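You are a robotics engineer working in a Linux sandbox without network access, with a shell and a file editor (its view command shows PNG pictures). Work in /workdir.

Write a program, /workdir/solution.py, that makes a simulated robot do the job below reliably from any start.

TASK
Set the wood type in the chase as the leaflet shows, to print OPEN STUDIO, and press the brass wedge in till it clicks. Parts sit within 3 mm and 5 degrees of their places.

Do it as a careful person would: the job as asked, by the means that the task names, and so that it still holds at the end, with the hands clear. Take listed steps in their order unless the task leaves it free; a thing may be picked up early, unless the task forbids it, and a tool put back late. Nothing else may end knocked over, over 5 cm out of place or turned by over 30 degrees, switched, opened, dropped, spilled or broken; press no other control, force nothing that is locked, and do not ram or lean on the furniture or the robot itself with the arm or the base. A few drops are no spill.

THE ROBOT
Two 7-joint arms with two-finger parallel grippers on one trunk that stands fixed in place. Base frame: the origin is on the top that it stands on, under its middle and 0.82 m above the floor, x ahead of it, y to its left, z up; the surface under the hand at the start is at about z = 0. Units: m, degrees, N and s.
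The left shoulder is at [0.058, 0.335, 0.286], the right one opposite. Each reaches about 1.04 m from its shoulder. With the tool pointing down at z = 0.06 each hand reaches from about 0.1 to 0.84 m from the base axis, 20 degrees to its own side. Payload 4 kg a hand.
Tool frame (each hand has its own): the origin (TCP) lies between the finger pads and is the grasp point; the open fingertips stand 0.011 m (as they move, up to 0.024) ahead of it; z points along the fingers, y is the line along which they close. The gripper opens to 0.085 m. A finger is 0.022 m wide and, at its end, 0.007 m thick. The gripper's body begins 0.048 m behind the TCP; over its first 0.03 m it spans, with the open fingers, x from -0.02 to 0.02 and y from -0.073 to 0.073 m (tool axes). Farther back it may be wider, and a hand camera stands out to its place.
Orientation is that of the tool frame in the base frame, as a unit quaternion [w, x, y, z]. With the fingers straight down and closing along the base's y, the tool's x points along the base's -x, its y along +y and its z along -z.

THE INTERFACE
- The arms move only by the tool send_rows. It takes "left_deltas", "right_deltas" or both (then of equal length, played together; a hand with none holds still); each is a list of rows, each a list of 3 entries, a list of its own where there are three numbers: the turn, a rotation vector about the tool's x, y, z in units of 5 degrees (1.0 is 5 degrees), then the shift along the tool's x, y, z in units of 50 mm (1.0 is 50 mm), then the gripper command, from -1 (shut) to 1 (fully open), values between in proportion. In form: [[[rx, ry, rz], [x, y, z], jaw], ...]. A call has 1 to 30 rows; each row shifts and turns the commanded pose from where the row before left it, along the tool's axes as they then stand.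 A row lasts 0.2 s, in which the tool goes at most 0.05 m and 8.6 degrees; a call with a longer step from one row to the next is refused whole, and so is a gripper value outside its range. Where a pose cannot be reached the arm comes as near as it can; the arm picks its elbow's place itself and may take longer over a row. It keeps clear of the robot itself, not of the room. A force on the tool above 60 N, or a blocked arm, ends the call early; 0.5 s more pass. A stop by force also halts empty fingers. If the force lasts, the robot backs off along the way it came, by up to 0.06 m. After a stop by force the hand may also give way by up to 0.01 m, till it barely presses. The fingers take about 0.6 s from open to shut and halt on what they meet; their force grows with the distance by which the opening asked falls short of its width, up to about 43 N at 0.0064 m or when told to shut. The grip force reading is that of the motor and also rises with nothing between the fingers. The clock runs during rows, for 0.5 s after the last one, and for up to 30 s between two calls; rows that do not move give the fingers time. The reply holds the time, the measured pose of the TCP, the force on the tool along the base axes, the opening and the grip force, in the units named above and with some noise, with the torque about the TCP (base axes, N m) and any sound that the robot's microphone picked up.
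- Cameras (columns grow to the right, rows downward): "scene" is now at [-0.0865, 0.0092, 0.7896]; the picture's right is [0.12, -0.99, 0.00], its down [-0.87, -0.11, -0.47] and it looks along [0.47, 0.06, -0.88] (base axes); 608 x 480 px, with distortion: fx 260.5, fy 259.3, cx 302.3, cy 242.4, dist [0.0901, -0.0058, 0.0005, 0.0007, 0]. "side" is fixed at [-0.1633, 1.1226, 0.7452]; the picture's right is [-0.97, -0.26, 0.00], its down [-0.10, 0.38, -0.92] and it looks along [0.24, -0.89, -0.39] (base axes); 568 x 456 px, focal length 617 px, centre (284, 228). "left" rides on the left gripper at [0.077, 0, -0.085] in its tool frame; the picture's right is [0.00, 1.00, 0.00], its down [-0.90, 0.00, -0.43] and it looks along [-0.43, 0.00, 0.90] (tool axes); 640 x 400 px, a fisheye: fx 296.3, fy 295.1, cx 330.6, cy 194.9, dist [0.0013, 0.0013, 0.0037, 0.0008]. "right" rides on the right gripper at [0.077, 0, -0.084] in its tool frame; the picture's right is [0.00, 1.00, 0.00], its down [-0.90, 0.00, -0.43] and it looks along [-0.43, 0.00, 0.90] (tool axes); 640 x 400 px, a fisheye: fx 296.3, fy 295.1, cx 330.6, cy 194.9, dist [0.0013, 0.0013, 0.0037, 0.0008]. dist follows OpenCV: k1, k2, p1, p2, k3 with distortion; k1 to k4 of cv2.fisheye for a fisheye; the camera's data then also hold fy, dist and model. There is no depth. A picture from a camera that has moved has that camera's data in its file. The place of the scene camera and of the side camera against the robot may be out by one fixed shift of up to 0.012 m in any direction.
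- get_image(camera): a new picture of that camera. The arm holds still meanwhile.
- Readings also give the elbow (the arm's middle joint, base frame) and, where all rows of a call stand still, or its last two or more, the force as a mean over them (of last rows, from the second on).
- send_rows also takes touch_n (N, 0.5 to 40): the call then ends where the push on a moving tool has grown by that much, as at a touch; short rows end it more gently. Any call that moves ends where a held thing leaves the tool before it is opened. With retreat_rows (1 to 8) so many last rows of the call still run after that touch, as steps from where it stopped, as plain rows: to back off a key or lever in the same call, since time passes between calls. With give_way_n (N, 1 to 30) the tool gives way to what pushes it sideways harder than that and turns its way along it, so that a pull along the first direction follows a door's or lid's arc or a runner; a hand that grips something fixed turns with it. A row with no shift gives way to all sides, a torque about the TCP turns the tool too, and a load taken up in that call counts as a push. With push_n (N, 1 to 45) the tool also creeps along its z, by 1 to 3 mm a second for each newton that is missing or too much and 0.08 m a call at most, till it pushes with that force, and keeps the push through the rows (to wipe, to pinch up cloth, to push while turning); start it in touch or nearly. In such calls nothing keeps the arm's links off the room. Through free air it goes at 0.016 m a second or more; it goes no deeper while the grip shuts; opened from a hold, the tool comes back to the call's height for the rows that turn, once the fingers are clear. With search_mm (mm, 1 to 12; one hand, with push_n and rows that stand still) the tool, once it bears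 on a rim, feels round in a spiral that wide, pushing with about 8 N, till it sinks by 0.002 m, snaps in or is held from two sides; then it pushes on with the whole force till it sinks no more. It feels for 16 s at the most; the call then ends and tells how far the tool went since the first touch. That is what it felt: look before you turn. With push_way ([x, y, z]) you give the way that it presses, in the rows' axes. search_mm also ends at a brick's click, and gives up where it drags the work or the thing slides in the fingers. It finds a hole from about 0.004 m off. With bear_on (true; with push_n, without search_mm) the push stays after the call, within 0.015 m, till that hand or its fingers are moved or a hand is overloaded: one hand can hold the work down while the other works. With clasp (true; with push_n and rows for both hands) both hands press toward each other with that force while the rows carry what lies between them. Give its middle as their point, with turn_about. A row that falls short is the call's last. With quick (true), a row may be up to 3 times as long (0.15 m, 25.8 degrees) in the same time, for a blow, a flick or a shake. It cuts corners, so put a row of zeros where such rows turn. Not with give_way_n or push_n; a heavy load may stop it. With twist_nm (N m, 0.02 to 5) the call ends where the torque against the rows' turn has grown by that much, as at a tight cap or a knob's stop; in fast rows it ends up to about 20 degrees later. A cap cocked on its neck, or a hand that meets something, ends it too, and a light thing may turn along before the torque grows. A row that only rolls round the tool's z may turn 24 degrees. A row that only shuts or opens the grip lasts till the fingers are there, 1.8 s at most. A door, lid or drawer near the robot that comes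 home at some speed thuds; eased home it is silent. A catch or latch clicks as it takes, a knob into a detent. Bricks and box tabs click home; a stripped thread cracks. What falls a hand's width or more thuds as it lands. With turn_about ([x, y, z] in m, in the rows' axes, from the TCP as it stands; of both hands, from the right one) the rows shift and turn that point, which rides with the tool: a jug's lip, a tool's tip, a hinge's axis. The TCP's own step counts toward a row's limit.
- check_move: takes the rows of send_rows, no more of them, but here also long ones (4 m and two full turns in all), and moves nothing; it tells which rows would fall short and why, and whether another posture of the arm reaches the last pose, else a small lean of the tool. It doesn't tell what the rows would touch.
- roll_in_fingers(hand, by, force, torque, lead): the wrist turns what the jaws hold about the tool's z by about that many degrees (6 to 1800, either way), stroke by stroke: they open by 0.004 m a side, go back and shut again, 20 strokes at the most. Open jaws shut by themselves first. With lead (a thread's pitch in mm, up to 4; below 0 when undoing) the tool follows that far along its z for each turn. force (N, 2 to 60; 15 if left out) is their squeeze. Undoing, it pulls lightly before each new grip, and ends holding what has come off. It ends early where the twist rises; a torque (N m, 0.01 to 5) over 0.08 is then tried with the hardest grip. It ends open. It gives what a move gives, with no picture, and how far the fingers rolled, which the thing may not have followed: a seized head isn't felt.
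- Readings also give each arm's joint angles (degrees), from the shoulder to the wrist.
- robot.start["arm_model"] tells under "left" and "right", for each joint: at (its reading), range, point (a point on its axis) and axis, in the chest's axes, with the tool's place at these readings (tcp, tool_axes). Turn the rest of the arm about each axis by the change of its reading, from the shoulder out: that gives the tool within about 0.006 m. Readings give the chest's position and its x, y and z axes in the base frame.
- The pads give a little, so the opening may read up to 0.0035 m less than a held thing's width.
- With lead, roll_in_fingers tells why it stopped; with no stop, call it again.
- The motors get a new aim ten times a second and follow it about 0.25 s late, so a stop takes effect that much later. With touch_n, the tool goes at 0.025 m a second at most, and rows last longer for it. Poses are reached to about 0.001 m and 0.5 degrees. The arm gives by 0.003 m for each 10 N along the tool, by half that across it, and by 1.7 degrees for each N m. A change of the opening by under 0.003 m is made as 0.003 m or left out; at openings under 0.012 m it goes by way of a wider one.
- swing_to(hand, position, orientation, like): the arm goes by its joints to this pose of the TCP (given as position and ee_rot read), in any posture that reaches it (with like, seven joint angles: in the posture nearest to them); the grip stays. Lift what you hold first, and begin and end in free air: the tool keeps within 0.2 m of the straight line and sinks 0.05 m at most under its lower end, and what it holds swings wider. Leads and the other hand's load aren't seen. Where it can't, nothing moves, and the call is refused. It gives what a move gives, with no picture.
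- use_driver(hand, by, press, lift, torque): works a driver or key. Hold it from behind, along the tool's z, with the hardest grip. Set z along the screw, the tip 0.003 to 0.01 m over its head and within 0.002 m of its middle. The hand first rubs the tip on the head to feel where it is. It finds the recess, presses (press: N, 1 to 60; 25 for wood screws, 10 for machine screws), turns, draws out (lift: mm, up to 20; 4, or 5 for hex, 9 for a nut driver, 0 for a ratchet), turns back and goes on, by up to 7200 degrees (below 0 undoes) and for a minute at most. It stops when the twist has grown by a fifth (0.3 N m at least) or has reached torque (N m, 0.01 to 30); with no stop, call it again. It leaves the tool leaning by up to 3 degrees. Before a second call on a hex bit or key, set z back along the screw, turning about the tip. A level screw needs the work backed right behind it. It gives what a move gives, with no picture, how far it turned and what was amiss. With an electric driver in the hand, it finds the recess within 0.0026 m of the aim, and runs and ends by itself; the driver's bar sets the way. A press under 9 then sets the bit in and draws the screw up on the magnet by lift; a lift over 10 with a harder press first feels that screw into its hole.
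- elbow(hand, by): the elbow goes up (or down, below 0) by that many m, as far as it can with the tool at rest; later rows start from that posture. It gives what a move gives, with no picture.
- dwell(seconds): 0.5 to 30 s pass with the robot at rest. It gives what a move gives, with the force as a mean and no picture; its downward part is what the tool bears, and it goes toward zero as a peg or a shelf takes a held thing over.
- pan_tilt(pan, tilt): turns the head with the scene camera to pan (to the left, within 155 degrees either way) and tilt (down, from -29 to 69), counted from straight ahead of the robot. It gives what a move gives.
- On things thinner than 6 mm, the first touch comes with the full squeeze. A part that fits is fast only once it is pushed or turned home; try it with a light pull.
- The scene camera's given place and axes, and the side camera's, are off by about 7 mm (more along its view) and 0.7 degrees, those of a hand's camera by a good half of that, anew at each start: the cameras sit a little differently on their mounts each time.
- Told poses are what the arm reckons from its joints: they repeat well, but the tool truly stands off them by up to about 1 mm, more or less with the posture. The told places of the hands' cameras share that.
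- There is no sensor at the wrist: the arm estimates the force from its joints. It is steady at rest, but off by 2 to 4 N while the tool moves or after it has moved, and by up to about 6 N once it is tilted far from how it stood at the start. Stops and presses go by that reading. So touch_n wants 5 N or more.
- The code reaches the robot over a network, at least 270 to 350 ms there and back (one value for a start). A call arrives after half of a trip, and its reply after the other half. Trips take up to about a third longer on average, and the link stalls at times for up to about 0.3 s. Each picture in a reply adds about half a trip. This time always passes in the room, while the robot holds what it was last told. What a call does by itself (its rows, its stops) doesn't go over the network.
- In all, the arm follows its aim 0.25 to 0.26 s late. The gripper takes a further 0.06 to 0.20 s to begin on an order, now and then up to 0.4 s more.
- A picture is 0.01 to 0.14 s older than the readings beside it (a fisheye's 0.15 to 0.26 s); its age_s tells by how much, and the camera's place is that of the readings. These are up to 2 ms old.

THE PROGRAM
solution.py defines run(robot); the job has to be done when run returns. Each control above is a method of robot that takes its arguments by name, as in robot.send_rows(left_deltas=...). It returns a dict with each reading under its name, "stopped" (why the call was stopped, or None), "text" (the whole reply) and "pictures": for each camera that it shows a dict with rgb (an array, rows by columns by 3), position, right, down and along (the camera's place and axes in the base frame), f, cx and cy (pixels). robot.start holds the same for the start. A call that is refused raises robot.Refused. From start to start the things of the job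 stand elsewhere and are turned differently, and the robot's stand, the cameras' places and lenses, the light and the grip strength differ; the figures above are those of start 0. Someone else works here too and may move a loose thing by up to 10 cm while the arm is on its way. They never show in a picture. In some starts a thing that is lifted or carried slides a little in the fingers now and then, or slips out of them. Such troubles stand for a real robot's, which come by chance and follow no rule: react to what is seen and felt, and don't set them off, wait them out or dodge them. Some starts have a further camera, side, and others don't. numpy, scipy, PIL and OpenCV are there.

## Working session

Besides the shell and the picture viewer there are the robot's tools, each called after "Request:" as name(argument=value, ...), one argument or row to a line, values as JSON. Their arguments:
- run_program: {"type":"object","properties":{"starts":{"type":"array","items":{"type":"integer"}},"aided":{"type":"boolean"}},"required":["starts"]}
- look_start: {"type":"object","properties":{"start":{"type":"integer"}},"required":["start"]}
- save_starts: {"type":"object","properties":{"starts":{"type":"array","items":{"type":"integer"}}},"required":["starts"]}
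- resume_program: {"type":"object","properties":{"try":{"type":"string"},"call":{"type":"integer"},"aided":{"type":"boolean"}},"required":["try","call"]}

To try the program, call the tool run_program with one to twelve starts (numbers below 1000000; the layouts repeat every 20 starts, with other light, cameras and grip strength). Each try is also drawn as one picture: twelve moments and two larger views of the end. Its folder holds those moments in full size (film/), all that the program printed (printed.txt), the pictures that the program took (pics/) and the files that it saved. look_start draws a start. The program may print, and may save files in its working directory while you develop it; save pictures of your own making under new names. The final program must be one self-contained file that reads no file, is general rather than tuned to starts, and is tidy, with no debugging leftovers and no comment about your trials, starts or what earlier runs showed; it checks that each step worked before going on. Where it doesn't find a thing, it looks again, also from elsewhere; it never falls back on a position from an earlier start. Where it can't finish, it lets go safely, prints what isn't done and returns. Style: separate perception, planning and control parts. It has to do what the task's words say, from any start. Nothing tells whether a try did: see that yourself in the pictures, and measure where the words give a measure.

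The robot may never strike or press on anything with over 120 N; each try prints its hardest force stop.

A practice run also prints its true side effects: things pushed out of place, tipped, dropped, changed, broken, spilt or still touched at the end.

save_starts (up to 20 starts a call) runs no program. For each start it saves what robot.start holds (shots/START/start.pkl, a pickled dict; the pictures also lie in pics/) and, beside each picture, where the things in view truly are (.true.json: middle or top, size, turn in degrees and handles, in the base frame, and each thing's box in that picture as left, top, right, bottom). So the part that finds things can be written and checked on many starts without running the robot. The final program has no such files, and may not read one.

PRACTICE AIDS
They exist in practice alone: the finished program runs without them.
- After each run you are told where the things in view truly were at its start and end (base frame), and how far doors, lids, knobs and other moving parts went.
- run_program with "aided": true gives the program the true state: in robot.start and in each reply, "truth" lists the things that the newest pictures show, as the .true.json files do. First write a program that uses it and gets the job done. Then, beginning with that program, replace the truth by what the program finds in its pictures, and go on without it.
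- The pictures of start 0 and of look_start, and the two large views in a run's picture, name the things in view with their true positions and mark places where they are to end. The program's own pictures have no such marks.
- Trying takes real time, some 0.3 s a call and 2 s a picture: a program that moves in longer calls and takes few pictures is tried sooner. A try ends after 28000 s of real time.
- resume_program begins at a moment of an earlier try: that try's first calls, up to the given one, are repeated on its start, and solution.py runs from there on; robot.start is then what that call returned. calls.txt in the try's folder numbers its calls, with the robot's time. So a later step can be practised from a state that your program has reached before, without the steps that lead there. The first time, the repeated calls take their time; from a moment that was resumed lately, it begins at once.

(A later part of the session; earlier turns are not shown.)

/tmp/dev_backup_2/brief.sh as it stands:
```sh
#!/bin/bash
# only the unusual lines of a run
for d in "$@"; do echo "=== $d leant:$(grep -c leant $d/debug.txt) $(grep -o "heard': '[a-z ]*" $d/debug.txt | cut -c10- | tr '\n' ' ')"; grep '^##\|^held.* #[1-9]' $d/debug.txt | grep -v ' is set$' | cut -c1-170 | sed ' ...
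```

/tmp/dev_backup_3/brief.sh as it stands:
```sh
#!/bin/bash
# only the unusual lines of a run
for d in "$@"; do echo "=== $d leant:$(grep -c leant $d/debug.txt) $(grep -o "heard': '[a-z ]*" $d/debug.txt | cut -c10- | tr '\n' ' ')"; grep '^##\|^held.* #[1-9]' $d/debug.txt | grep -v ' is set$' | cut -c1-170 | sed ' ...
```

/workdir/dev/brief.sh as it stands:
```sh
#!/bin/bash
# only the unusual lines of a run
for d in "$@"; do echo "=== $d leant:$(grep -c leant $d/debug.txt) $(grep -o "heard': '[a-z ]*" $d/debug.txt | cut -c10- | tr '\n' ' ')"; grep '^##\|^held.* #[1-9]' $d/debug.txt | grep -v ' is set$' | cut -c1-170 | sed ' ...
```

```bash
cd /workdir/dev; cat p0_head.py p5_plan.py
```

```text
"""Set wood type in a chase to print OPEN STUDIO and lock it with the brass wedge.

Lengths are in metres and angles in radians unless a name says otherwise.  A pose is a 4 x 4
matrix.  Every part has its own frame: origin in the middle of its foot, x along the line of
type (to the right), y toward the head of the letters, z up.
"""
import functools
import itertools
from dataclasses import dataclass

import cv2
import numpy as np
from scipy.ndimage import gaussian_filter, maximum_filter, minimum_filter
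from scipy.spatial import ConvexHull
from scipy.spatial.transform import Rotation

MM = 1e-3
DEG = np.pi / 180
CORNERS = np.array(list(itertools.product((-0.5, 0.5), repeat=3)))      # of a unit box


# ======================================================================================
# Geometry
# ======================================================================================

def pose(position=(0, 0, 0), rotation=None):
    matrix = np.eye(4)
    matrix[:3, 3] = position
    if rotation is not None:
        matrix[:3, :3] = rotation
    return matrix


def shift(x=0.0, y=0.0, z=0.0):
    return pose((x, y, z))


def turn(x=0.0, y=0.0, z=0.0):
    return pose(rotation=Rotation.from_rotvec([x, y, z]).as_matrix())


def nudge(step):
    """The pose of a shift and a rotation vector, given as six numbers."""
    return shift(*step[:3]) @ turn(*step[3:])


def step_between(start, end):
    """The six numbers that lead from one pose to another, in the axes of the first."""
    change = inverse(start) @ end
    return np.r_[change[:3, 3], Rotation.from_matrix(change[:3, :3]).as_rotvec()]


def inverse(matrix):
    return pose(-matrix[:3, :3].T @ matrix[:3, 3], matrix[:3, :3].T)


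def transform(matrix, points):
    return np.asarray(points, float) @ matrix[:3, :3].T + matrix[:3, 3]


def heading(matrix):
    return np.arctan2(matrix[1, 0], matrix[0, 0])


def tilt(matrix):
    return np.arccos(np.clip(matrix[2, 2], -1, 1))


def level(matrix, height):
    """The same place and heading, standing upright at the given height."""
    return shift(*matrix[:2, 3], height) @ turn(z=heading(matrix))


def unit(vectors):
    return vectors / np.maximum(np.linalg.norm(vectors, axis=-1, keepdims=True), 1e-12)


def hull(points):
    """The convex outline of points as seen from above."""
    return cv2.convexHull(np.float32(points[:, :2]))[:, 0]


def rectangle(width, depth, x=0.0, y=0.0):
    return np.array([[-1, -1], [1, -1], [1, 1], [-1, 1]]) * [width / 2, depth / 2] + [x, y]


# ======================================================================================
# Planning: places in the chase, grasps, paths
# ======================================================================================

FINGERS_DOWN = turn(y=np.pi)
NATURAL_SPIN = {"right": 0.0, "left": np.pi}    # about a part's z: the camera toward the other arm
SIDE = {"right": -1, "left": 1}
# Postures as joint angles in degrees.  A lamp hangs over the left of the bench, so the left arm
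# folds up beside it first and then works with its elbow swung far out; a wall stands on the right.
POSTURES = {"right": [[-100, 22, -74, 108, 22, 67, 108]],
            "left": [[-92, 12, -33, 117, 8, 53, 145], [-121, 47, -96, 116, 49, 77, 97]]}
PARKING = {"right": (0.3, -0.55, 0.25), "left": (0.2, 0.62, 0.2)}
ELBOW_OUT = {"right": np.array([14, 52]) * DEG, "left": np.array([60, 84]) * DEG}    # from upright
RIGHTMOST = -0.57           # for elbow and wrist
TRAVEL_HEIGHT = 0.105       # of the tool's origin; what it holds then clears all the type
FALLEN_HEADROOM = 22 * MM   # a fallen part may stand so much taller
FULLY_OPEN = 85 * MM
STAND_OFF = 17 * MM         # room for a finger between a part and the line before it
WALL = WALL_TOP - BED
THICK_FINGER = 12.5 * MM


@dataclass(eq=False)
class Slot:
    """A place in the chase, on its bed; room is what stays free between it and the near wall."""
    shape: Shape
    x: float
    y: float
    room: float
    alone: bool
    last: bool
    part: Body = None
    done: bool = False
    steps: int = 0

    def offset(self, bed_pose):
        """How far a part stands from here: to the right, ahead, up, and turned."""
        return step_between(shift(self.x, self.y), bed_pose)[[0, 1, 2, 5]]

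    def in_line(self, x):
        """Whether an offset along the line is harmless: the next part closes up any gap."""
        return (self.shape.size[0] - INSIDE[0]) / 2 - self.x - 3 * MM < x < 3 * MM

    def within_push(self, bed_pose):
        """Whether a push away from the robot would bring a part home."""
        x, y, z, yaw = self.offset(bed_pose)
        return (self.in_line(x) and -STAND_OFF - 12 * MM < y < 2.5 * MM and abs(z) < 3.5 * MM
                and abs(yaw) < 12 * DEG)

    def seats(self, bed_pose, tolerance):
        """Whether a part is home."""
        x, y, z, yaw = self.offset(bed_pose)
        return (self.in_line(x) and abs(y) < tolerance and abs(z) < 2.5 * MM
                and abs(yaw) * max(self.shape.size[:2]) / 2 < tolerance)


def lay_out():
    """The slots in the leaflet's order, each line tight against the right and the far wall."""
    slots, far = [], INSIDE[1] / 2
    for line in LINES:
        right = INSIDE[0] / 2
        for index, name in enumerate(line):
            width, depth = SHAPES[name].size[:2]
            alone = len(line) == 1
            slots.append(Slot(SHAPES[name], 0.0 if alone else right - width / 2, far - depth / 2,
                              far - depth + INSIDE[1] / 2, alone, index == len(line) - 1))
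            right -= width
        far -= depth
    return slots


@dataclass
class Grasp:
    """The tool's pose in a part's frame, the part's width between the fingers, and their opening."""
    tool: np.ndarray
    width: float
    clear_opening: float


def make_grasp(extent, spin, lean=0.0, tip=5 * MM, x=0.0, y=0.0, play=14 * MM):
    """A grasp on a box from above, leaning about the closing line, with the fingers' lowest point at tip."""
    width = extent[1] if abs(np.cos(spin)) > 0.5 else extent[0]
    pivot = max(extent[2] - 9 * MM, tip)
    beyond = (pivot - tip - FINGER_WIDTH / 2 * abs(np.sin(lean))) / np.cos(lean)
    tool = (shift(x, y, pivot) @ turn(z=spin) @ FINGERS_DOWN @ turn(y=lean)
            @ shift(z=beyond - fingertip(width)))
    return Grasp(tool, width, width + play)


def setting_grasp(slot, hand):
    """The upright grasp with which a hand can stand a part in the chase; the wedge is held by its tab."""
    if slot.shape is WEDGE:
        return make_grasp(np.array(TAB) * MM, -np.pi / 2, tip=WEDGE.size[2] + 1.5 * MM, y=-4 * MM)
    tip = 5 * MM if slot.room > STAND_OFF + 2 * THICK_FINGER else WALL + 0.8 * MM
    overhang = max(FINGER_WIDTH / 2 + 1.5 * MM - slot.shape.size[0] / 2, 0)
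    return make_grasp(slot.shape.extent, NATURAL_SPIN[hand], tip=tip, x=-overhang)


def setting_path(slot, neighbour_edge):
    """Poses of a part on the bed: above its place, then the steps that stand it there.

    It comes down clear of the part before it and is slid up to that; the last one of a line
    is slid above the wall, which closes up the line, and is then let down into the gap.
    """
    y = slot.y - (slot.room / 2 + 0.5 * MM if slot.shape is WEDGE else STAND_OFF)
    if slot.alone:
        return [shift(0, y, 32 * MM), shift(0, y, WALL + 4 * MM), shift(0, y, -0.4 * MM)]
    start = min(slot.x, neighbour_edge - slot.shape.size[0] / 2) - 5 * MM
    if slot.last or start - slot.shape.size[0] / 2 < -INSIDE[0] / 2 + 2 * MM:
        height = WALL + 2.5 * MM
        return [shift(start, y, 32 * MM), shift(start, y, height), shift(slot.x, y, height),
                shift(slot.x - MM, y, height), shift(slot.x - MM, y, -0.4 * MM)]
    return [shift(start, y, 32 * MM), shift(start, y, 1.5 * MM), shift(slot.x + MM, y, 1.5 * MM),
            shift(slot.x + 0.5 * MM, y, -0.4 * MM)]


PUSH_OPENING = 80 * MM


def pushing_pose(slot, hand, x, y):
    """The tool on the bed with the tip of its near finger's pad at x, y, the far finger held high."""
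    height = 7 * MM if slot.room > STAND_OFF + 2 * THICK_FINGER else WALL + 3 * MM
    pitch = np.arcsin((28 * MM - height) / PUSH_OPENING)
    return (shift(x, y, height) @ turn(x=pitch) @ shift(0, PUSH_OPENING / 2, fingertip(PUSH_OPENING))
            @ turn(z=NATURAL_SPIN[hand]) @ FINGERS_DOWN)


def upright(hand, x, y, z, spin=0.0):
    """The tool pointing down at a place; unspun, it closes toward the robot."""
    return shift(x, y, z) @ turn(z=NATURAL_SPIN[hand] + spin - np.pi / 2) @ FINGERS_DOWN


def lifted(tool, height=TRAVEL_HEIGHT):
    return shift(z=max(height - tool[2, 3], 0)) @ tool


def between(start, end, length, angle):
    """Poses on the straight way from start to end, in steps no longer than those given."""
    step = step_between(start, end)
    count = int(np.ceil(max(np.linalg.norm(step[:3]) / length, np.linalg.norm(step[3:]) / angle, 1e-9)))
    return [start @ nudge(step * (index + 1) / count) for index in range(count)]


class Reach:
    """Where an arm can put its wrist: in a shell round its shoulder."""

    def __init__(self, model, chest):
        joints = np.array(model["point"])
        upper, fore = np.linalg.norm(joints[3] - joints[1]), np.linalg.norm(joints[5] - joints[3])
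        bend = model["range"][3][1] * DEG
        self.shoulder = joints[1] + chest
        self.hand_length = np.linalg.norm(joints[5] - model["tcp"])
        self.nearest = np.sqrt(upper ** 2 + fore ** 2 + 2 * upper * fore * np.cos(bend)) + 10 * MM
        self.farthest = upper + fore - 15 * MM

    def wrist(self, tool):
        return transform(tool, [0, 0, -self.hand_length]) - self.shoulder

    def allows(self, *tools):
        return all(self.nearest < np.linalg.norm(self.wrist(tool)) < self.farthest for tool in tools)

    def skirt(self, tool):
        """The pose, moved forward if its wrist would come too near the shoulder."""
        x, y, z = self.wrist(tool)
        least = np.sqrt(max((self.nearest + 10 * MM) ** 2 - y * y - z * z, 0))
        return shift(x=max(least - x, 0) if least > 0 else 0) @ tool

    def route(self, start, goal, other_way=False):
        """A way up to the travelling height, across and down to the goal; it may spin the other way round."""
        up, over = lifted(start), lifted(goal)
        halfway = up @ nudge(step_between(up, over) / 2)
        if other_way:
            halfway[:2, :3] *= -1
        across = between(up, halfway, 36 * MM, 8 * DEG) + between(halfway, over, 36 * MM, 8 * DEG)
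        return [*between(start, up, 36 * MM, 8 * DEG), *map(self.skirt, across[:-1]), over,
                *between(over, goal, 36 * MM, 8 * DEG)]


class Linkage:
    """The joints of an arm, for foreseeing its posture while the tool follows a way."""

    def __init__(self, hand, model, chest, tool):
        self.points, self.axes = np.array(model["point"]) + chest, np.array(model["axis"])
        self.angles, self.limits = np.array(model["at"]) * DEG, np.array(model["range"]).T * DEG
        self.hand, self.tool = hand, tool

    def forward(self, angles):
        """The tool's pose, and a point and the axis of each joint."""
        link, points, axes = np.eye(4), [], []
        for point, axis, change in zip(self.points, self.axes, angles - self.angles):
            points.append(transform(link, point))
            axes.append(link[:3, :3] @ axis)
            rotation = cv2.Rodrigues(axis * change)[0]
            link = link @ pose(point - rotation @ point, rotation)
        return link @ self.tool, np.array(points), np.array(axes)

    def follow(self, angles, goal):
        """The joint angles after the least motion that takes the tool to a pose nearby."""
        for _ in range(3):
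            tool, points, axes = self.forward(angles)
            error = step_between(tool, goal).reshape(2, 3) @ tool[:3, :3].T
            slopes = np.hstack([np.cross(axes, tool[:3, 3] - points), axes])
            angles = angles + slopes @ np.linalg.solve(slopes.T @ slopes + 1e-5 * np.eye(6), error.ravel())
        return angles

    def elbow(self, angles):
        return self.forward(angles)[1][3]

    def swivel(self, angles):
        """How far the elbow is swung outward from upright."""
        shoulder, elbow, wrist = self.forward(angles)[1][1::2]
        axis = unit(wrist - shoulder)
        up = unit([0, 0, 1] - axis * axis[2])
        return np.arctan2((elbow - shoulder) @ np.cross(up, axis) * SIDE[self.hand], (elbow - shoulder) @ up)

    def swung(self, angles, swivel):
        """The joint angles after the elbow has gone to a swivel with the tool at rest."""
        tool = self.forward(angles)[0]
        for _ in range(8):
            _, points, axes = self.forward(angles)
            idle = np.linalg.svd(np.hstack([np.cross(axes, tool[:3, 3] - points), axes]))[0][:, -1]
            now = self.swivel(angles)
            rate = (self.swivel(angles + 1e-3 * idle) - now) / 1e-3
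            angles = self.follow(angles + idle * np.clip((swivel - now) / rate, -0.3, 0.3), tool)
        return angles

    def ease(self, angles):
        """How far, as an angle, a posture is from the room, the joints' limits and a straight wrist."""
        _, elbow, wrist = self.forward(angles)[1][1::2]
        swivel, (least, most) = self.swivel(angles), ELBOW_OUT[self.hand]
        return min(swivel - least, most - swivel, angles[5] - 21 * DEG, 3 * (elbow[1] - RIGHTMOST),
                   20 * (wrist[1] - RIGHTMOST), *(angles - self.limits[0]), *(self.limits[1] - angles))

    def postures(self, angles, way):
        """A posture and those that follow it along a way, for as long as they are at ease."""
        postures = [angles]
        for tool in way:
            angles = self.follow(angles, tool)
            if self.ease(angles) < 0:
                break
            postures.append(angles)
        return postures

    def next_leg(self, angles, way):
        """The postures for the first stretch of a way; where need be, it begins with the elbow swung."""
        legs = [self.postures(angles, way)]
        if len(legs[0]) <= min(len(way), 4):
            for swivel in np.linspace(*ELBOW_OUT[self.hand], 7)[1:-1]:
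                start = self.swung(angles, swivel)
                if abs(self.elbow(start) - self.elbow(angles))[2] > 0.012 and self.ease(start) > 0:
                    legs.append(self.postures(start, way))
        return max(legs, key=lambda leg: (len(leg), min(self.ease(leg[0]), self.ease(leg[-1]))))

    def arrival(self, angles, way):
        """The posture at the end of a way, or None if that can't be followed at ease."""
        while way:
            leg = self.next_leg(angles, way)
            if len(leg) == 1:
                return None
            angles, way = leg[-1], way[len(leg) - 1:]
        return angles


# ======================================================================================
# Planning: bringing a part to a better place, and standing a fallen one up
# ======================================================================================

ROLLING_LEAN = -38 * DEG        # taken so, a part is rolled a quarter turn by leaning the other way
FINGER_SECTIONS = np.array([(8, 0), (12.5, 12), (20, 24), (32, 36)]) * MM   # thickness, way back from the tip


def obstacles(world, part):
    """Footprint and top of the board, the chase and all parts but the given one."""
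    board = np.c_[rectangle(*BOARD_SIZE), np.zeros(4)]
    solids = [transform(world.board, board)] + [transform(world.chase.pose, solid.corners) for solid in CHASE.solids]
    solids += [other.corners() for other in world.parts if other is not part]
    return [(hull(corners), corners[:, 2].max()) for corners in solids]


def finger_boxes(part_pose, grasp):
    """The corners of boxes that enclose the fingers, open or shut on the part."""
    thickness, back = np.tile(FINGER_SECTIONS + [(grasp.clear_opening - grasp.width) / 2, 0], (2, 1)).T
    side = np.repeat([-1, 1], len(FINGER_SECTIONS))
    middles = np.c_[0 * side, side * (grasp.width + thickness) / 2, fingertip(grasp.width) - back - 5 * MM]
    sizes = np.c_[0 * side + FINGER_WIDTH + 3 * MM, thickness + 2 * MM, 0 * side + 10 * MM]
    return transform(part_pose @ grasp.tool, middles[:, None] + CORNERS * sizes[:, None])


def fingers_fit(things, part_pose, grasp):
    """Whether the fingers find room beside a part at a pose, among the obstacles."""
    boxes = finger_boxes(part_pose, grasp)
    lowest, whole = boxes[..., 2].min(axis=1) - 0.3 * MM, hull(boxes.reshape(-1, 3))
    return lowest.min() > 0 and not any(
        overlap(hull(box), outline) for outline, top in things if lowest.min() < top and overlap(whole, outline)
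        for box in boxes[lowest < top])


def attitudes(shape):
    """The 24 poses in which a part lies square on the floor over the origin, the upright one first."""
    turns = sorted(Rotation.create_group("O").as_matrix().round(), key=lambda matrix: -matrix.trace())
    return [pose((0, 0, np.abs(matrix[2]) @ shape.extent / 2), matrix) @ shift(z=-shape.height / 2) for matrix in turns]


def disorder(shape, attitude):
    """0 for a part that stands ready to be set, 1 if it is turned, 2 on its side and 3 face down."""
    if attitude[2, 2] > 0.7:
        return 0 if attitude[0, 0] > 0.7 or (shape.symmetric and attitude[0, 0] < -0.7) else 1
    return 2 if attitude[2, 2] > -0.7 else 3


def grasp_lying(shape, attitude, spin, lean, tip=5 * MM, aside=0.0, play=14 * MM):
    """A grasp from above on a part that lies in an attitude, aside from its middle along the fingers' width."""
    extent = np.abs(attitude[:3, :3]) @ shape.extent
    grasp = make_grasp(extent, spin, lean, tip, aside * np.cos(spin), aside * np.sin(spin), play)
    grasp.tool = inverse(attitude) @ grasp.tool
    return grasp


def moving_grasps(shape, attitude):
    """Grasps for a part that lies about in an attitude, each with a cost; a firm and roomy one costs least."""
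    extent = np.abs(attitude[:3, :3]) @ shape.extent
    tips = {2.5 * MM if shape is WEDGE or extent[2] < 15 * MM else 4 * MM, WALL + 0.8 * MM, extent[2] - 9 * MM}
    leans = np.array([0, 10, -10, 20, -20, 30, -30, 38, -38]) * DEG
    pad = grid(FINGER_WIDTH - 2 * MM, 20 * MM, 2 * MM).reshape(-1, 3)[:, [0, 2, 1]]
    spins = [quarter * np.pi / 2 for quarter in range(4) if extent[1 - quarter % 2] < 60 * MM]
    for spin, lean, tip, aside, play in itertools.product(
            spins, leans, tips, np.arange(-12, 13, 4) * MM, (14 * MM, 5 * MM)):
        grasp = grasp_lying(shape, attitude, spin, lean, tip, aside, play)
        touch = transform(grasp.tool, pad + [0, 0, fingertip(grasp.width) - 11 * MM]) - [0, 0, shape.size[2] / 2]
        bite = (np.abs(touch) < shape.size / 2).all(axis=1).mean()
        if bite > 0.1:
            yield 40 * (1 - bite) + (abs(aside) - 3 * play) / MM, grasp


def awkwardness(hand, tool):
    """A cost for how far a hand leans and is spun; infinite where it or its camera would touch the bench."""
    lean, roll = np.arcsin(np.clip(tool[2, :2], -1, 1)) / DEG
    if tool[2, 2] > 0 or lean < -41 or abs(roll) > 36 or abs(lean) + abs(roll) > 58:
        return np.inf
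    spin = np.arccos(np.clip(-SIDE[hand] * tool[0, 1], -1, 1)) / DEG
    return 0.5 * abs(lean) + abs(roll) + 0.07 * spin


def free_places(world, things, shape, attitude):
    """Poses of a part in an attitude on the board with room round them; those near the chase first."""
    xs, ys = np.arange(130, 380, 15) * MM, np.linspace(-75, 75, 9) * MM
    for x, y in sorted(itertools.product([*xs, *-xs], ys), key=lambda at: abs(at[0]) + 0.2 * abs(at[1])):
        body = Body(shape, world.board @ shift(x, y) @ attitude)
        outline = body.outline(10 * MM)
        if world.on_board(body.corners(8 * MM)).all() and not any(
                top > BOARD_TOP + MM and overlap(outline, other) for other, top in things):
            yield body.pose


def relay_plans(world, part, reaches, can_set):
    """Ways to take a part to a better place, the best first, as (hand, grasp, new pose).

    reaches holds the Reach of each hand, the preferred one first; can_set tells of an upright
    pose whether the part can be set from there.
    """
    shape, things, lying = part.shape, obstacles(world, part), attitudes(part.shape)
    present = max(lying, key=lambda attitude: round((part.pose @ inverse(attitude))[2, 2], 3))
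    worst = max(disorder(shape, present), 1)

    def workable(hand, part_pose, grasp):
        tool = part_pose @ grasp.tool
        wrist = transform(inverse(world.board), reaches[hand].wrist(tool) + reaches[hand].shoulder)
        return reaches[hand].allows(tool) and wrist[1] < BOARD_SIZE[1] / 2 and fingers_fit(things, part_pose, grasp)

    def leads_on(attitude, place):
        rank = disorder(shape, attitude)
        if rank == worst and np.linalg.norm((place - part.pose)[:2, 3]) < 0.06:
            return False
        if rank < 2:
            return rank == 1 or can_set(place if attitude[0, 0] > 0 else place @ turn(z=np.pi))
        return any(disorder(shape, turn(y=-SIDE[hand] * np.pi / 2) @ attitude) < rank
                   and workable(hand, place, grasp_lying(shape, attitude, NATURAL_SPIN[hand], ROLLING_LEAN))
                   for hand in reaches)

    @functools.cache
    def goals(index):
        return [place for place in free_places(world, things, shape, lying[index]) if leads_on(lying[index], place)]

    options = []
    for (order, hand), (cost, grasp) in itertools.product(enumerate(reaches), moving_grasps(shape, present)):
        cost += 8 * order + awkwardness(hand, part.pose @ grasp.tool)
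        for index, attitude in enumerate(lying):
            if np.isfinite(cost) and disorder(shape, attitude) <= worst:
                total = cost + 200 * disorder(shape, attitude) + awkwardness(hand, world.board @ attitude @ grasp.tool)
                options += [(total, hand, grasp, index)] if np.isfinite(total) else []
    offered = set()
    for _, hand, grasp, index in sorted(options, key=lambda option: option[0]):
        kind = hand, index, tuple(grasp.tool[:3, :3].round(2).ravel())
        if kind not in offered and fingers_fit([], lying[index], grasp) and workable(hand, part.pose, grasp):
            goal = next((goal for goal in goals(index) if workable(hand, goal, grasp)), None)
            if goal is not None:
                offered.add(kind)
                yield hand, grasp, goal
```

```bash
cd /workdir/dev; cat p6_arm.py p3_world.py debug.py e8.py
```

```text
# ======================================================================================
# Control: the arms
# ======================================================================================

class Setback(Exception):
    """A step didn't come out as planned; the job looks again and has another try."""


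class GiveUp(Exception):
    """The job can't be finished."""


class Arm:
    """One arm: its moves in the base frame, its gripper and its camera."""

    def __init__(self, robot, hand):
        self.robot, self.hand, self.reading = robot, hand, robot.start
        model, chest = robot.start["arm_model"][hand], np.array(robot.start["chest position"])
        self.reach, self.linkage = Reach(model, chest), Linkage(hand, model, chest, self.tool)
        self.aim = self.tool
        self.asked_opening = self.opening
        self.tool_in_camera = inverse(View(robot.start["pictures"][hand]).told) @ self.tool
        self.mount = np.eye(4)
        self.sounds = []

    @property
    def tool(self):
        w, x, y, z = self.reading[f"{self.hand}_ee_rot"]
        return pose(self.reading[f"{self.hand}_position"], Rotation.from_quat([x, y, z, w]).as_matrix())

    @property
    def opening(self):
        return self.reading[f"{self.hand}_grip_width"]

    @property
    def angles(self):
        return np.array(self.reading[f"{self.hand}_joint angles"]) * DEG

    @property
    def astray(self):
        """Whether the elbow has swung inward or the wrist has flipped; only a swing by the joints mends that."""
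        return min(self.linkage.swivel(self.angles), self.angles[5]) < 3 * DEG

    def holds(self, width):
        return width - 5 * MM < self.opening < width + 1.5 * MM

    def look(self):
        picture = self.robot.get_image(camera=self.hand)["pictures"][self.hand]
        return View(picture, self.mount, View(picture).told @ self.tool_in_camera, self.opening)

    def rows(self, poses, opening):
        jaw = float(np.clip(2 * opening / FULLY_OPEN - 1, -1, 1))
        steps = [step_between(a, b) for a, b in zip([self.aim, *poses], poses)]
        return {f"{self.hand}_deltas": [[(step[3:] / (5 * DEG)).tolist(), (step[:3] / (50 * MM)).tolist(), jaw]
                                        for step in steps]}

    def plan(self, angles, start, goal):
        """A way from one pose to another, and the posture at its end; that is None if no way is at ease."""
        ways = [self.reach.route(start, goal)]
        if np.linalg.norm(step_between(start, goal)[3:]) > 120 * DEG:
            ways.append(self.reach.route(start, goal, other_way=True))
        for way in ways:
            arrival = angles if self.astray else self.linkage.arrival(angles, way)
            if arrival is not None:
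                return way, arrival
        return ways[0], None

    def can_visit(self, stops, opening):
        """Whether the way to each of the poses in turn is within reach, at ease and clear of the robot itself."""
        waypoints, angles = [], self.angles
        for start, goal in zip([self.aim, *stops], stops):
            way, angles = self.plan(angles, start, goal)
            if angles is None:
                DEBUG("uneasy", self.hand)
                return False
            waypoints += way
        kept, last = [], self.aim
        for tool in waypoints:
            step = step_between(last, tool)
            if np.linalg.norm(step[:3]) > MM or np.linalg.norm(step[3:]) > DEG:
                kept.append(tool)
                last = tool
        if not kept:
            return True
        kept = [kept[index] for index in np.unique(np.linspace(len(kept) - 1, 0, 30).round().astype(int))]
        try:
            reply = self.robot.check_move(**self.rows(kept, opening))
        except self.robot.Refused:
            return False
        DEBUG("check", self.hand, reply["text"])
        return "every row is in reach" in reply["text"]

    def move(self, waypoints, step=45 * MM, opening=None, rest=0, **options):
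        """Go through the waypoints, then rest for some rows; gives why the arm stopped early, or None."""
        if opening is not None:
            self.asked_opening = opening
        poses = []
        for tool in waypoints:
            last = poses[-1] if poses else self.aim
            if np.abs(step_between(last, tool)).max() > 1e-5:
                poses += between(last, tool, step, 8.2 * DEG)
        poses += [poses[-1] if poses else self.aim] * (rest if poses else max(rest, 1))
        for first in range(0, len(poses), 30):
            chunk = poses[first:first + 30]
            stopped = self.send(chunk, **options)
            if not (stopped or options or self.is_at(chunk[-1])):
                stopped = self.send([self.aim] * 3) or (None if self.is_at(self.aim) else "it fell short")
            if stopped:
                self.aim = self.tool
                return stopped
        if rest and not options:
            self.aim = self.aim @ nudge(step_between(self.aim, self.tool) / 2)
        return None

    def send(self, poses, **options):
        self.reading = self.robot.send_rows(**self.rows(poses, self.asked_opening), **options)
        self.sounds += [self.reading["heard"]] if self.reading.get("heard") else []
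        self.aim = poses[-1]
        DEBUG("move", self, poses[-1], options)
        return self.reading["stopped"]

    def is_at(self, tool):
        error = step_between(tool, self.tool)
        return np.linalg.norm(error[:3]) < 5 * MM and np.linalg.norm(error[3:]) < 2 * DEG

    def travel(self, goal, opening=None):
        """Go to a pose in free air and come to rest there."""
        way = self.plan(self.angles, self.aim, goal)[0]
        while way:
            count = len(way) if self.astray else self.mind_elbow(way)
            stopped = self.move(way[:count], opening=opening, rest=int(count == len(way)))
            if stopped:
                raise Setback(f"the {self.hand} arm stopped on its way: {stopped}")
            way = way[count:]

    def mind_elbow(self, way):
        """Swing the elbow if the way asks for it; gives how many of its poses may then follow."""
        wanted = self.linkage.next_leg(self.angles, way)[0]
        rise = (self.linkage.elbow(wanted) - self.linkage.elbow(self.angles))[2]
        if abs(rise) > 0.01:
            self.reading = self.robot.elbow(hand=self.hand, by=float(rise))
            DEBUG("move", self, self.aim, f"elbow {rise:.3f}")
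        return max(len(self.linkage.postures(self.angles, way)) - 1, 1)

    def swing(self, goal, posture):
        """Go to a pose by the joints, in a posture like the given one; tells whether that worked."""
        x, y, z, w = Rotation.from_matrix(goal[:3, :3]).as_quat()
        try:
            self.reading = self.robot.swing_to(hand=self.hand, position=goal[:3, 3].tolist(),
                                               orientation=[w, x, y, z], like=posture)
        except self.robot.Refused:
            return False
        DEBUG("move", self, goal, "swing")
        self.aim = self.tool
        return not self.reading["stopped"]

    def feel(self, goal, step=4 * MM):
        """Go slowly and straight to a pose, or till something is touched; gives the way left."""
        self.move([goal], step=step, touch_n=7)
        return np.linalg.norm(goal[:3, 3] - self.tool[:3, 3])

    def press(self, force):
        """Press along the fingers with a force, for a moment."""
        self.move([], rest=8, push_n=force)
        self.aim = self.tool

    def rise(self, height=TRAVEL_HEIGHT, step=15 * MM):
        self.move([lifted(self.aim, height)], step=step)

    def set_opening(self, opening):
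        self.move([], opening=opening)


# ======================================================================================
# Perception: what stands where
# ======================================================================================

def family(shape):
    """The shapes that a given one has to be told apart from."""
    return LETTERS if shape.key == INK else [shape]


def overlap(first, second):
    """Whether two convex outlines overlap."""
    for corners in (first, second):
        axes = (np.roll(corners, -1, axis=0) - corners) @ [[0, 1], [-1, 0]]
        a, b = first @ axes.T, second @ axes.T
        if ((a.max(axis=0) < b.min(axis=0)) | (b.max(axis=0) < a.min(axis=0))).any():
            return False
    return True


class World:
    """The chase and the loose parts, as they were last seen."""

    def __init__(self):
        self.chase = None
        self.board = None
        self.parts = []

    def bodies(self, without=()):
        return [body for body in [self.chase, *self.parts] if body and body not in without]

    def in_chase(self, body_pose):
        """A pose in the frame of the chase's bed."""
        return inverse(self.chase.pose @ shift(z=BED)) @ body_pose

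    def on_bed(self, bed_pose):
        return self.chase.pose @ shift(z=BED) @ bed_pose

    def holds(self, point):
        return (np.abs(self.in_chase(shift(*point))[:2, 3]) < INSIDE / 2).all()

    def on_board(self, point):
        return (np.abs(transform(inverse(self.board), point)[..., :2]) < BOARD_SIZE / 2 - 3 * MM).all(axis=-1)

    def floor(self, point):
        """The height at which a part stands at a place."""
        return self.chase.pose[2, 3] + BED if self.holds(point) else BOARD_TOP

    def has_room(self, body):
        """Whether a body could stand where it seems to: on the board, and not in a wall of the chase."""
        corners = Body(body.shape, self.in_chase(body.pose)).outline()
        if self.holds(body.middle):
            return (np.abs(corners) < INSIDE / 2 + 3 * MM).all()
        return self.on_board(body.middle) and not overlap(corners, rectangle(*INSIDE + 24 * MM))

    def near(self, place, radius):
        return [part for part in self.parts if np.linalg.norm(part.middle[:2] - place[:2]) < radius]

    def count(self, shape):
        return sum(part.shape is shape for part in self.parts)

    def contents(self):
        return [part for part in self.parts if self.holds(part.middle)]

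    def move_chase(self, new_pose):
        """Put the chase, and what stands in it, at a new pose."""
        if self.chase is not None:
            for part in self.contents():
                part.pose = new_pose @ inverse(self.chase.pose) @ part.pose
            self.chase.pose = new_pose
        else:
            self.chase = Body(CHASE, new_pose)

    def track_chase(self, view, hidden_by=()):
        """Refit the chase to a near view; tells whether it is about where it was."""
        start = Body(CHASE, level(self.chase.pose, BOARD_TOP))
        fitted, support = fit_body([view], start, [*self.contents(), *hidden_by], freedom(4, 4, 1, 0.2, 0.2, 3))
        DEBUG("chase", fitted, support, view)
        if support > 0.45:
            self.move_chase(fitted.pose)
        return support > 0.45

    def refit(self, view, parts):
        """Follow small shifts of parts; gives those that the picture bears out.

        Spacing wood is lower than the type, so when it is hemmed in it shows by its colour alone.
        """
        seen = []
        for part in parts:
            if view.shows(part):
                start = Body(part.shape, level(part.pose, self.floor(part.middle)))
                fitted, support = fit_body([view], start, self.bodies(without=[part]),
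                                           freedom(3, 3, 0.7, 0.3, 0.3, 4))
                DEBUG("refit", fitted, support, view, self.in_chase(fitted.pose))
                if support > 0.5:
                    part.pose = fitted.pose
                if support > 0.5 or (part.shape.key == BROWN and is_red(view, part)):
                    seen.append(part)
        return seen

    def refresh(self, view, parts):
        """Follow shifts of parts, searching nearby for those that have gone too far for a refit."""
        seen = self.refit(view, parts)
        for part in parts:
            if part not in seen and view.shows(part):
                self.scan(view, family(part.shape), part.middle, 20 * MM)

    def find_chase(self, view, centre, radius):
        """Search a picture for the chase; tells whether it was found."""
        hits = search(view, [CHASE], centre, radius, BOARD_TOP, 0.4)
        for _, hit in [hit for hit in hits if red_mark_shows(view, hit[1])][:1]:
            self.move_chase(hit.pose)
            return True
        return False

    def scan(self, view, shapes, centre, radius, guesses=()):
        """Search a picture round a place for upright parts of one kind, and take them into the model.

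        Known parts are expected where they were.  None is ousted that the picture doesn't show,
        nor spacing wood or brass by a letter, for which their edges can pass.
        """
        hits = search(view, shapes, centre, radius, self.floor(centre), 0.5)
        for _, hit in hits:
            sight = hit.middle - view.eye
            hit.pose = shift(*sight / sight[2] * (self.floor(hit.middle) - hit.pose[2, 3])) @ hit.pose
        known = [part for part in self.near(centre, radius + 35 * MM) if part.shape in shapes and not part.fallen]
        guesses = [*guesses, *(Body(part.shape, level(part.pose, part.pose[2, 3])) for part in known)]
        found, kept = [], [part for part in self.parts if (shapes[0].key == INK and part.shape.key != INK)
                           or not view.shows(part)]
        for body in self.verified(view, guesses, [hit for hit in hits if self.on_board(hit[1].middle)]):
            if not any(overlap(body.outline(-3 * MM), other.outline()) for other in found + kept):
                found.append(body)
        return [self.register(body) for body in found]

    def verified(self, view, guesses, hits):
        """The guesses and hits that the picture bears out, fitted, the most convincing first."""
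        tried, rated = [], []
        for score, hit in [(None, guess) for guess in guesses] + hits:
            rivals = [(best, other) for best, other in tried if np.linalg.norm(other.middle - hit.middle) < 9 * MM]
            if score and (len(tried) >= 70 or any(
                    score < best - 0.15 or (other.shape is hit.shape and other.pose[:3, 0] @ hit.pose[:3, 0] > 0.9)
                    for best, other in rivals)):
                continue
            if score:
                tried.append((score, hit))
            others = [body for body in self.bodies()
                      if body is self.chase or not overlap(hit.outline(-4 * MM), body.outline())]
            fitted, support = fit_body([view], hit, others, freedom(4, 4, 1.5, 0.5, 0.5, 6))
            rating = conviction(view, fitted, support, score) if self.has_room(fitted) else 0.0
            DEBUG("hit", fitted, support, view, score, rating)
            if rating > 0:
                rated.append((rating, fitted))
        return [body for _, body in sorted(rated, key=lambda pair: -pair[0])]

    def register(self, body):
        """Take a fresh sighting into the model, in place of what it shows to be out of date."""
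        if body.shape.symmetric and self.in_chase(body.pose)[0, 0] < 0:
            body.pose = body.pose @ turn(z=np.pi)
        covered = [part for part in self.parts if overlap(body.outline(-4 * MM), part.outline())]
        same = [part for part in covered if part.shape is body.shape][:1]
        self.parts = [part for part in self.parts if part not in covered or part in same]
        if same:
            same[0].pose, same[0].fallen = body.pose, False
            return same[0]
        self.parts.append(body)
        return body

    def forget(self, part):
        self.parts = [other for other in self.parts if other is not part]


def conviction(view, body, support, score):
    """How sure a fitted body is to be real, or 0; score is that of its search, None if it was expected.

    Brass mirrors its surroundings, so fewer of its edges show.  Gloss can wash a letter out,
    so an expected one is given the benefit of the doubt.  A narrow block explains less, and
    much passes for an I, so one that isn't expected has to be clear.
    """
    needed = 0.35 if body.shape is WEDGE and (score is None or score > 0.8) else 0.5
    if support < needed or not view.shows(body) or is_red(view, body) != (body.shape.key == BROWN):
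        return 0.0
    benefit = 0.0 if score else 0.08
    if body.shape.key != INK:
        return support + benefit
    similar = likeness(view, body)
    rating = similar + 0.5 * support + benefit
    if similar < (0.6 if score else 0.3) or (
            score and body.shape.name == "I" and not (rating > 1.28 and stroke_ends(view, body))):
        return 0.0
    return rating * (body.shape.size[0] / (30 * MM)) ** 0.2


def stroke_ends(view, body):
    """Whether a supposed I is a dark bar all along and no more, unlike an edge, a gap or a shadow."""
    points = np.array([[(x, y, 0) for x in (-5, 0, 5)] for y in (-27, -12, 0, 12, 27)]) * MM
    shade = key_contrast(view, body.shape, transform(body.pose, points + [0, 0, body.shape.height - 1.5 * MM]))
    darker = shade[:, 1] - np.maximum(shade[:, 0], shade[:, 2])
    return darker[1:4].min() > 0.08 and darker[[0, 4]].max() < 0.5 * darker[1:4].mean()


def is_red(view, body):
    """Whether the top of a part is clearly redder than what lies round it, as the spacing wood is."""
    width, depth, height = body.shape.size
    patches = grid(width - 6 * MM, depth - 6 * MM, 2 * MM), grid(width + 0.1, depth + 0.1, 5 * MM)
    top, around = (np.median(np.log(view.colours(view.project(transform(body.pose, patch + [0, 0, height]))) + 4)
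                             @ HUES[BROWN]) for patch in patches)
    return top - around > 0.25


def red_mark_shows(view, chase):
    """Whether the far wall of a supposed chase is redder than the near one."""
    strip = grid(36 * MM, 4 * MM, 2 * MM) + [0, 67 * MM, WALL_TOP]
    far, near = (np.log(view.colours(view.project(transform(chase.pose, strip * [1, side, 1]))) + 4)
                 @ contrast_weights(IRON, RED) for side in (1, -1))
    return far.mean() - near.mean() > 0.2


def fit_held(view, shape, grasp):
    """Where a held part sits now; gives the tool's pose in the part's frame.

    The grasp as it was made is the better guess unless the picture clearly shows a slide;
    all the more so for brass, whose edges are vague.
    """
    closing = np.abs(grasp[:3, 1]) > 0.7
    pads = shift(z=fingertip(shape.size[1]) - 10 * MM)
    gripped = view.tool @ inverse(grasp)
    fits = []
    for pitch, x, z in itertools.product((0, -12, 12, -25, 25), (0, -7, 7), (0, 6)):
        slide = pads @ shift(x * MM, 0, z * MM) @ turn(y=pitch * DEG) @ inverse(pads)
        spread = np.r_[np.where(closing, 0.7 * MM, 4 * MM), np.where(closing, 6 if fits else 1.5, 0.7) * DEG]
        fits.append(fit_body([view], Body(shape, view.tool @ slide @ inverse(grasp)), [], spread, reach=16))
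        DEBUG("held", *fits[-1], view, step_between(gripped, fits[-1][0].pose), len(fits) - 1)
        if fits[0][1] > 0.45:
            break
    fitted, support = max(fits, key=lambda fit: fit[1])
    if support < (0.45 if len(fits) == 1 else 0.8):
        return grasp
    change = step_between(gripped, fitted.pose)
    doubt, share = (5 * MM, 0.2) if shape is WEDGE else (2.5 * MM, 0.5)
    small = np.linalg.norm(change[:3]) < doubt and np.linalg.norm(change[3:]) < 3 * DEG
    return inverse(gripped @ nudge(change * share if small else change)) @ view.tool




def DEBUG(kind, *a):
    f = lambda T: f"[{T[0,3]*1e3:.1f} {T[1,3]*1e3:.1f} {T[2,3]*1e3:.1f}] yaw {heading(T)/DEG:.2f} tilt {tilt(T)/DEG:.1f}"
    g = lambda v: str(np.round(np.array(v) * [1e3, 1e3, 1e3, 57.3, 57.3, 57.3], 1).tolist())
    if kind == "move":
        arm, goal, opt = a
        r = arm.reading
        extra = {k: v for k, v in r.items() if not k.startswith(("left", "right", "chest", "head", "text", "clock", "pictures", "stopped", "truth"))}
        e = (arm.tool[:3, 3] - goal[:3, 3]) * 1e3
        s = f"{r['clock']} {arm.hand[0]} {np.round(arm.tool[:3,3]*1e3,1).tolist()} e{np.round(e,1).tolist()} F{r[arm.hand+'_wrist_force']} w{arm.opening*1e3:.1f} {opt or ''} {str(r['stopped'] or '')[:110]} {extra or ''} J{[round(j) for j in r[arm.hand+'_joint angles']]} E{[round(j,2) for j in r[arm.hand+'_elbow']]}"
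    elif kind == "check":
        s = f"{a[0]} {a[1][:200]}"
    elif kind == "chase":
        s = f"{f(a[0].pose)} s{a[1]:.2f}"
    elif kind == "hit":
        if a[1] < 0.3: return
        s = f"{a[0].shape.name} {f(a[0].pose)} s{a[1]:.2f} ncc{a[3] or 0:.2f} r{a[4]:.2f}"
    elif kind == "held":
        if a[4] and a[1] < 0.5: return
        s = f"{a[0].shape.name} {g(a[3])} s{a[1]:.2f} #{a[4]}"
    elif kind == "refit":
        s = f"{a[0].shape.name} {f(a[3])} s{a[1]:.2f}"
    elif kind == "mount":
        s = f"{a[0]} {g(step_between(np.eye(4), a[1]))} {f(a[2].pose)} s{a[3]:.2f}"
    elif kind == "inspect":
        s = f"{a[0].shape.name} {f(a[1])}"
    else:
        s = " ".join(str(x) for x in a)
    with open("debug.txt", "a") as out:
        out.write(f"{kind} {s}\n")


import builtins
def print(*a):
    builtins.print(*a)
    DEBUG("##", *a)


# ---- development harness: injected drops
_job, _rng, _left = [None], [None], [5]
_init, _travel = Typesetter.__init__, Arm.travel
def init(self, robot):
    _init(self, robot); _job[0] = self
    _rng[0] = np.random.default_rng(int(robot.start["pictures"]["scene"]["rgb"].astype(int).sum()))
def travel(self, goal, opening=None):
    job, rng = _job[0], _rng[0]
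    if job.load and not job.load.part.fallen and _left[0] and rng.random() < DROP_P and job.load.part.shape.name in DROP_NAMES:
        _left[0] -= 1
        way = self.reach.route(self.aim, goal)
        at = way[int(len(way) * rng.uniform(0.1, 0.999))]
        lean = rng.choice([0, 0, 20, 40, 50]) * DEG
        if not self.can_visit([at @ turn(y=lean)], 0) or job.load.part.shape.size[0] > 0.06: lean = 0
        _travel(self, at @ turn(y=lean))
        self.move([], opening=job.load.grasp.width + 0.008, rest=3)
        self.set_opening(0.0)
        DEBUG("## INJECT", job.load.part.shape.name, round(lean / DEG))
        raise Setback("injected drop")
    return _travel(self, goal, opening)
Typesetter.__init__, Arm.travel = init, travel
DROP_P, DROP_NAMES = 0.4, list(SHAPES)
```

```bash
cd /workdir/runs; ../dev/brief.sh 018_start112 018_start29 | cut -c1-2500; grep -n "moving P" 018_start112/debug.txt | head -3
```

```text
=== 018_start112 leant:0 snap 
## another try: P is not where it was|## moving P to a better place|## another try: P is not where it was|## another try: P is not where it was|## another try: P is not where it was|## another try: P is not where it was|## INJECT E 0|## another try: injected drop|## E has slipped out of the fingers|## E lies tilted by 178 degrees|## moving E to a better place|## E lies tilted by 86 degrees|## moving E to a better place|## moving N to a better place|## INJECT N 0|## another try: injected drop|## N has slipped out of the fingers|## INJECT N 0|## another try: injected drop|## N has slipped out of the fingers|## N lies tilted by 113 degrees|## moving N to a better place|## another try: the fingers missed N|## moving S to a better place|## moving D to a better place|## INJECT O 20|## another try: injected drop|## O has slipped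 out of the fingers|## O lies tilted by 89 degrees|## moving O to a better place|## O lies tilted by 88 degrees|## moving O to a better place|## another try: O is not where it was|## INJECT wedge 0|## another try: injected drop|## wedge has slipped out of the fingers|## OPEN STUDIO is set and the wedge has clicked home|
=== 018_start29 leant:0 
## INJECT E 20|## another try: injected drop|## E has slipped out of the fingers|## E lies tilted by 178 degrees|## moving E to a better place|## E lies tilted by 88 degrees|## moving E to a better place|## moving N to a better place|## INJECT spacer 0|## another try: injected drop|## spacer has slipped out of the fingers|## spacer lies tilted by 1 degrees|## moving spacer to a better place|## INJECT spacer 0|## another try: injected drop|## spacer has slipped out of the fingers|## spacer lies tilted by 45 degrees|## moving spacer to a better place|## INJECT spacer 0|## another try: injected drop|## spacer has slipped out of the fingers|## spacer lies tilted by 16 degrees|## moving spacer to a better place|## INJECT strip 0|## another try: injected drop|## strip has slipped out of the fingers|## strip lies tilted by 1 degrees|## moving strip to a better place|## moving S to a better place|## moving D to a better place|## another try: D is not where it was|## moving D to a better place|## moving O to a better place|## moving O to a better place|## moving O to a better place|## another try: O is not where it was|## moving O to a better place|## another try: O is not where it was|## moving O to a better place|## another try: O is not where it was|## moving O to a better place|## another try: O is not where it was|## moving O to a better place|## moving O to a better place|## moving O to a better place|## moving O to a better place|##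 moving O to a better place|## another try: O is not where it was|## moving O to a better place|## another try: O is not where it was|## moving O to a better place|## another try: O is not where it was|## moving O to a better place|## another try: O is not where it was|## moving O to a better place|## another try: O slipped in the fingers|## O has slipped out of the fingers|## not done, because O would not go into its place; still to be set: O, wedge|
158:## moving P to a better place
```

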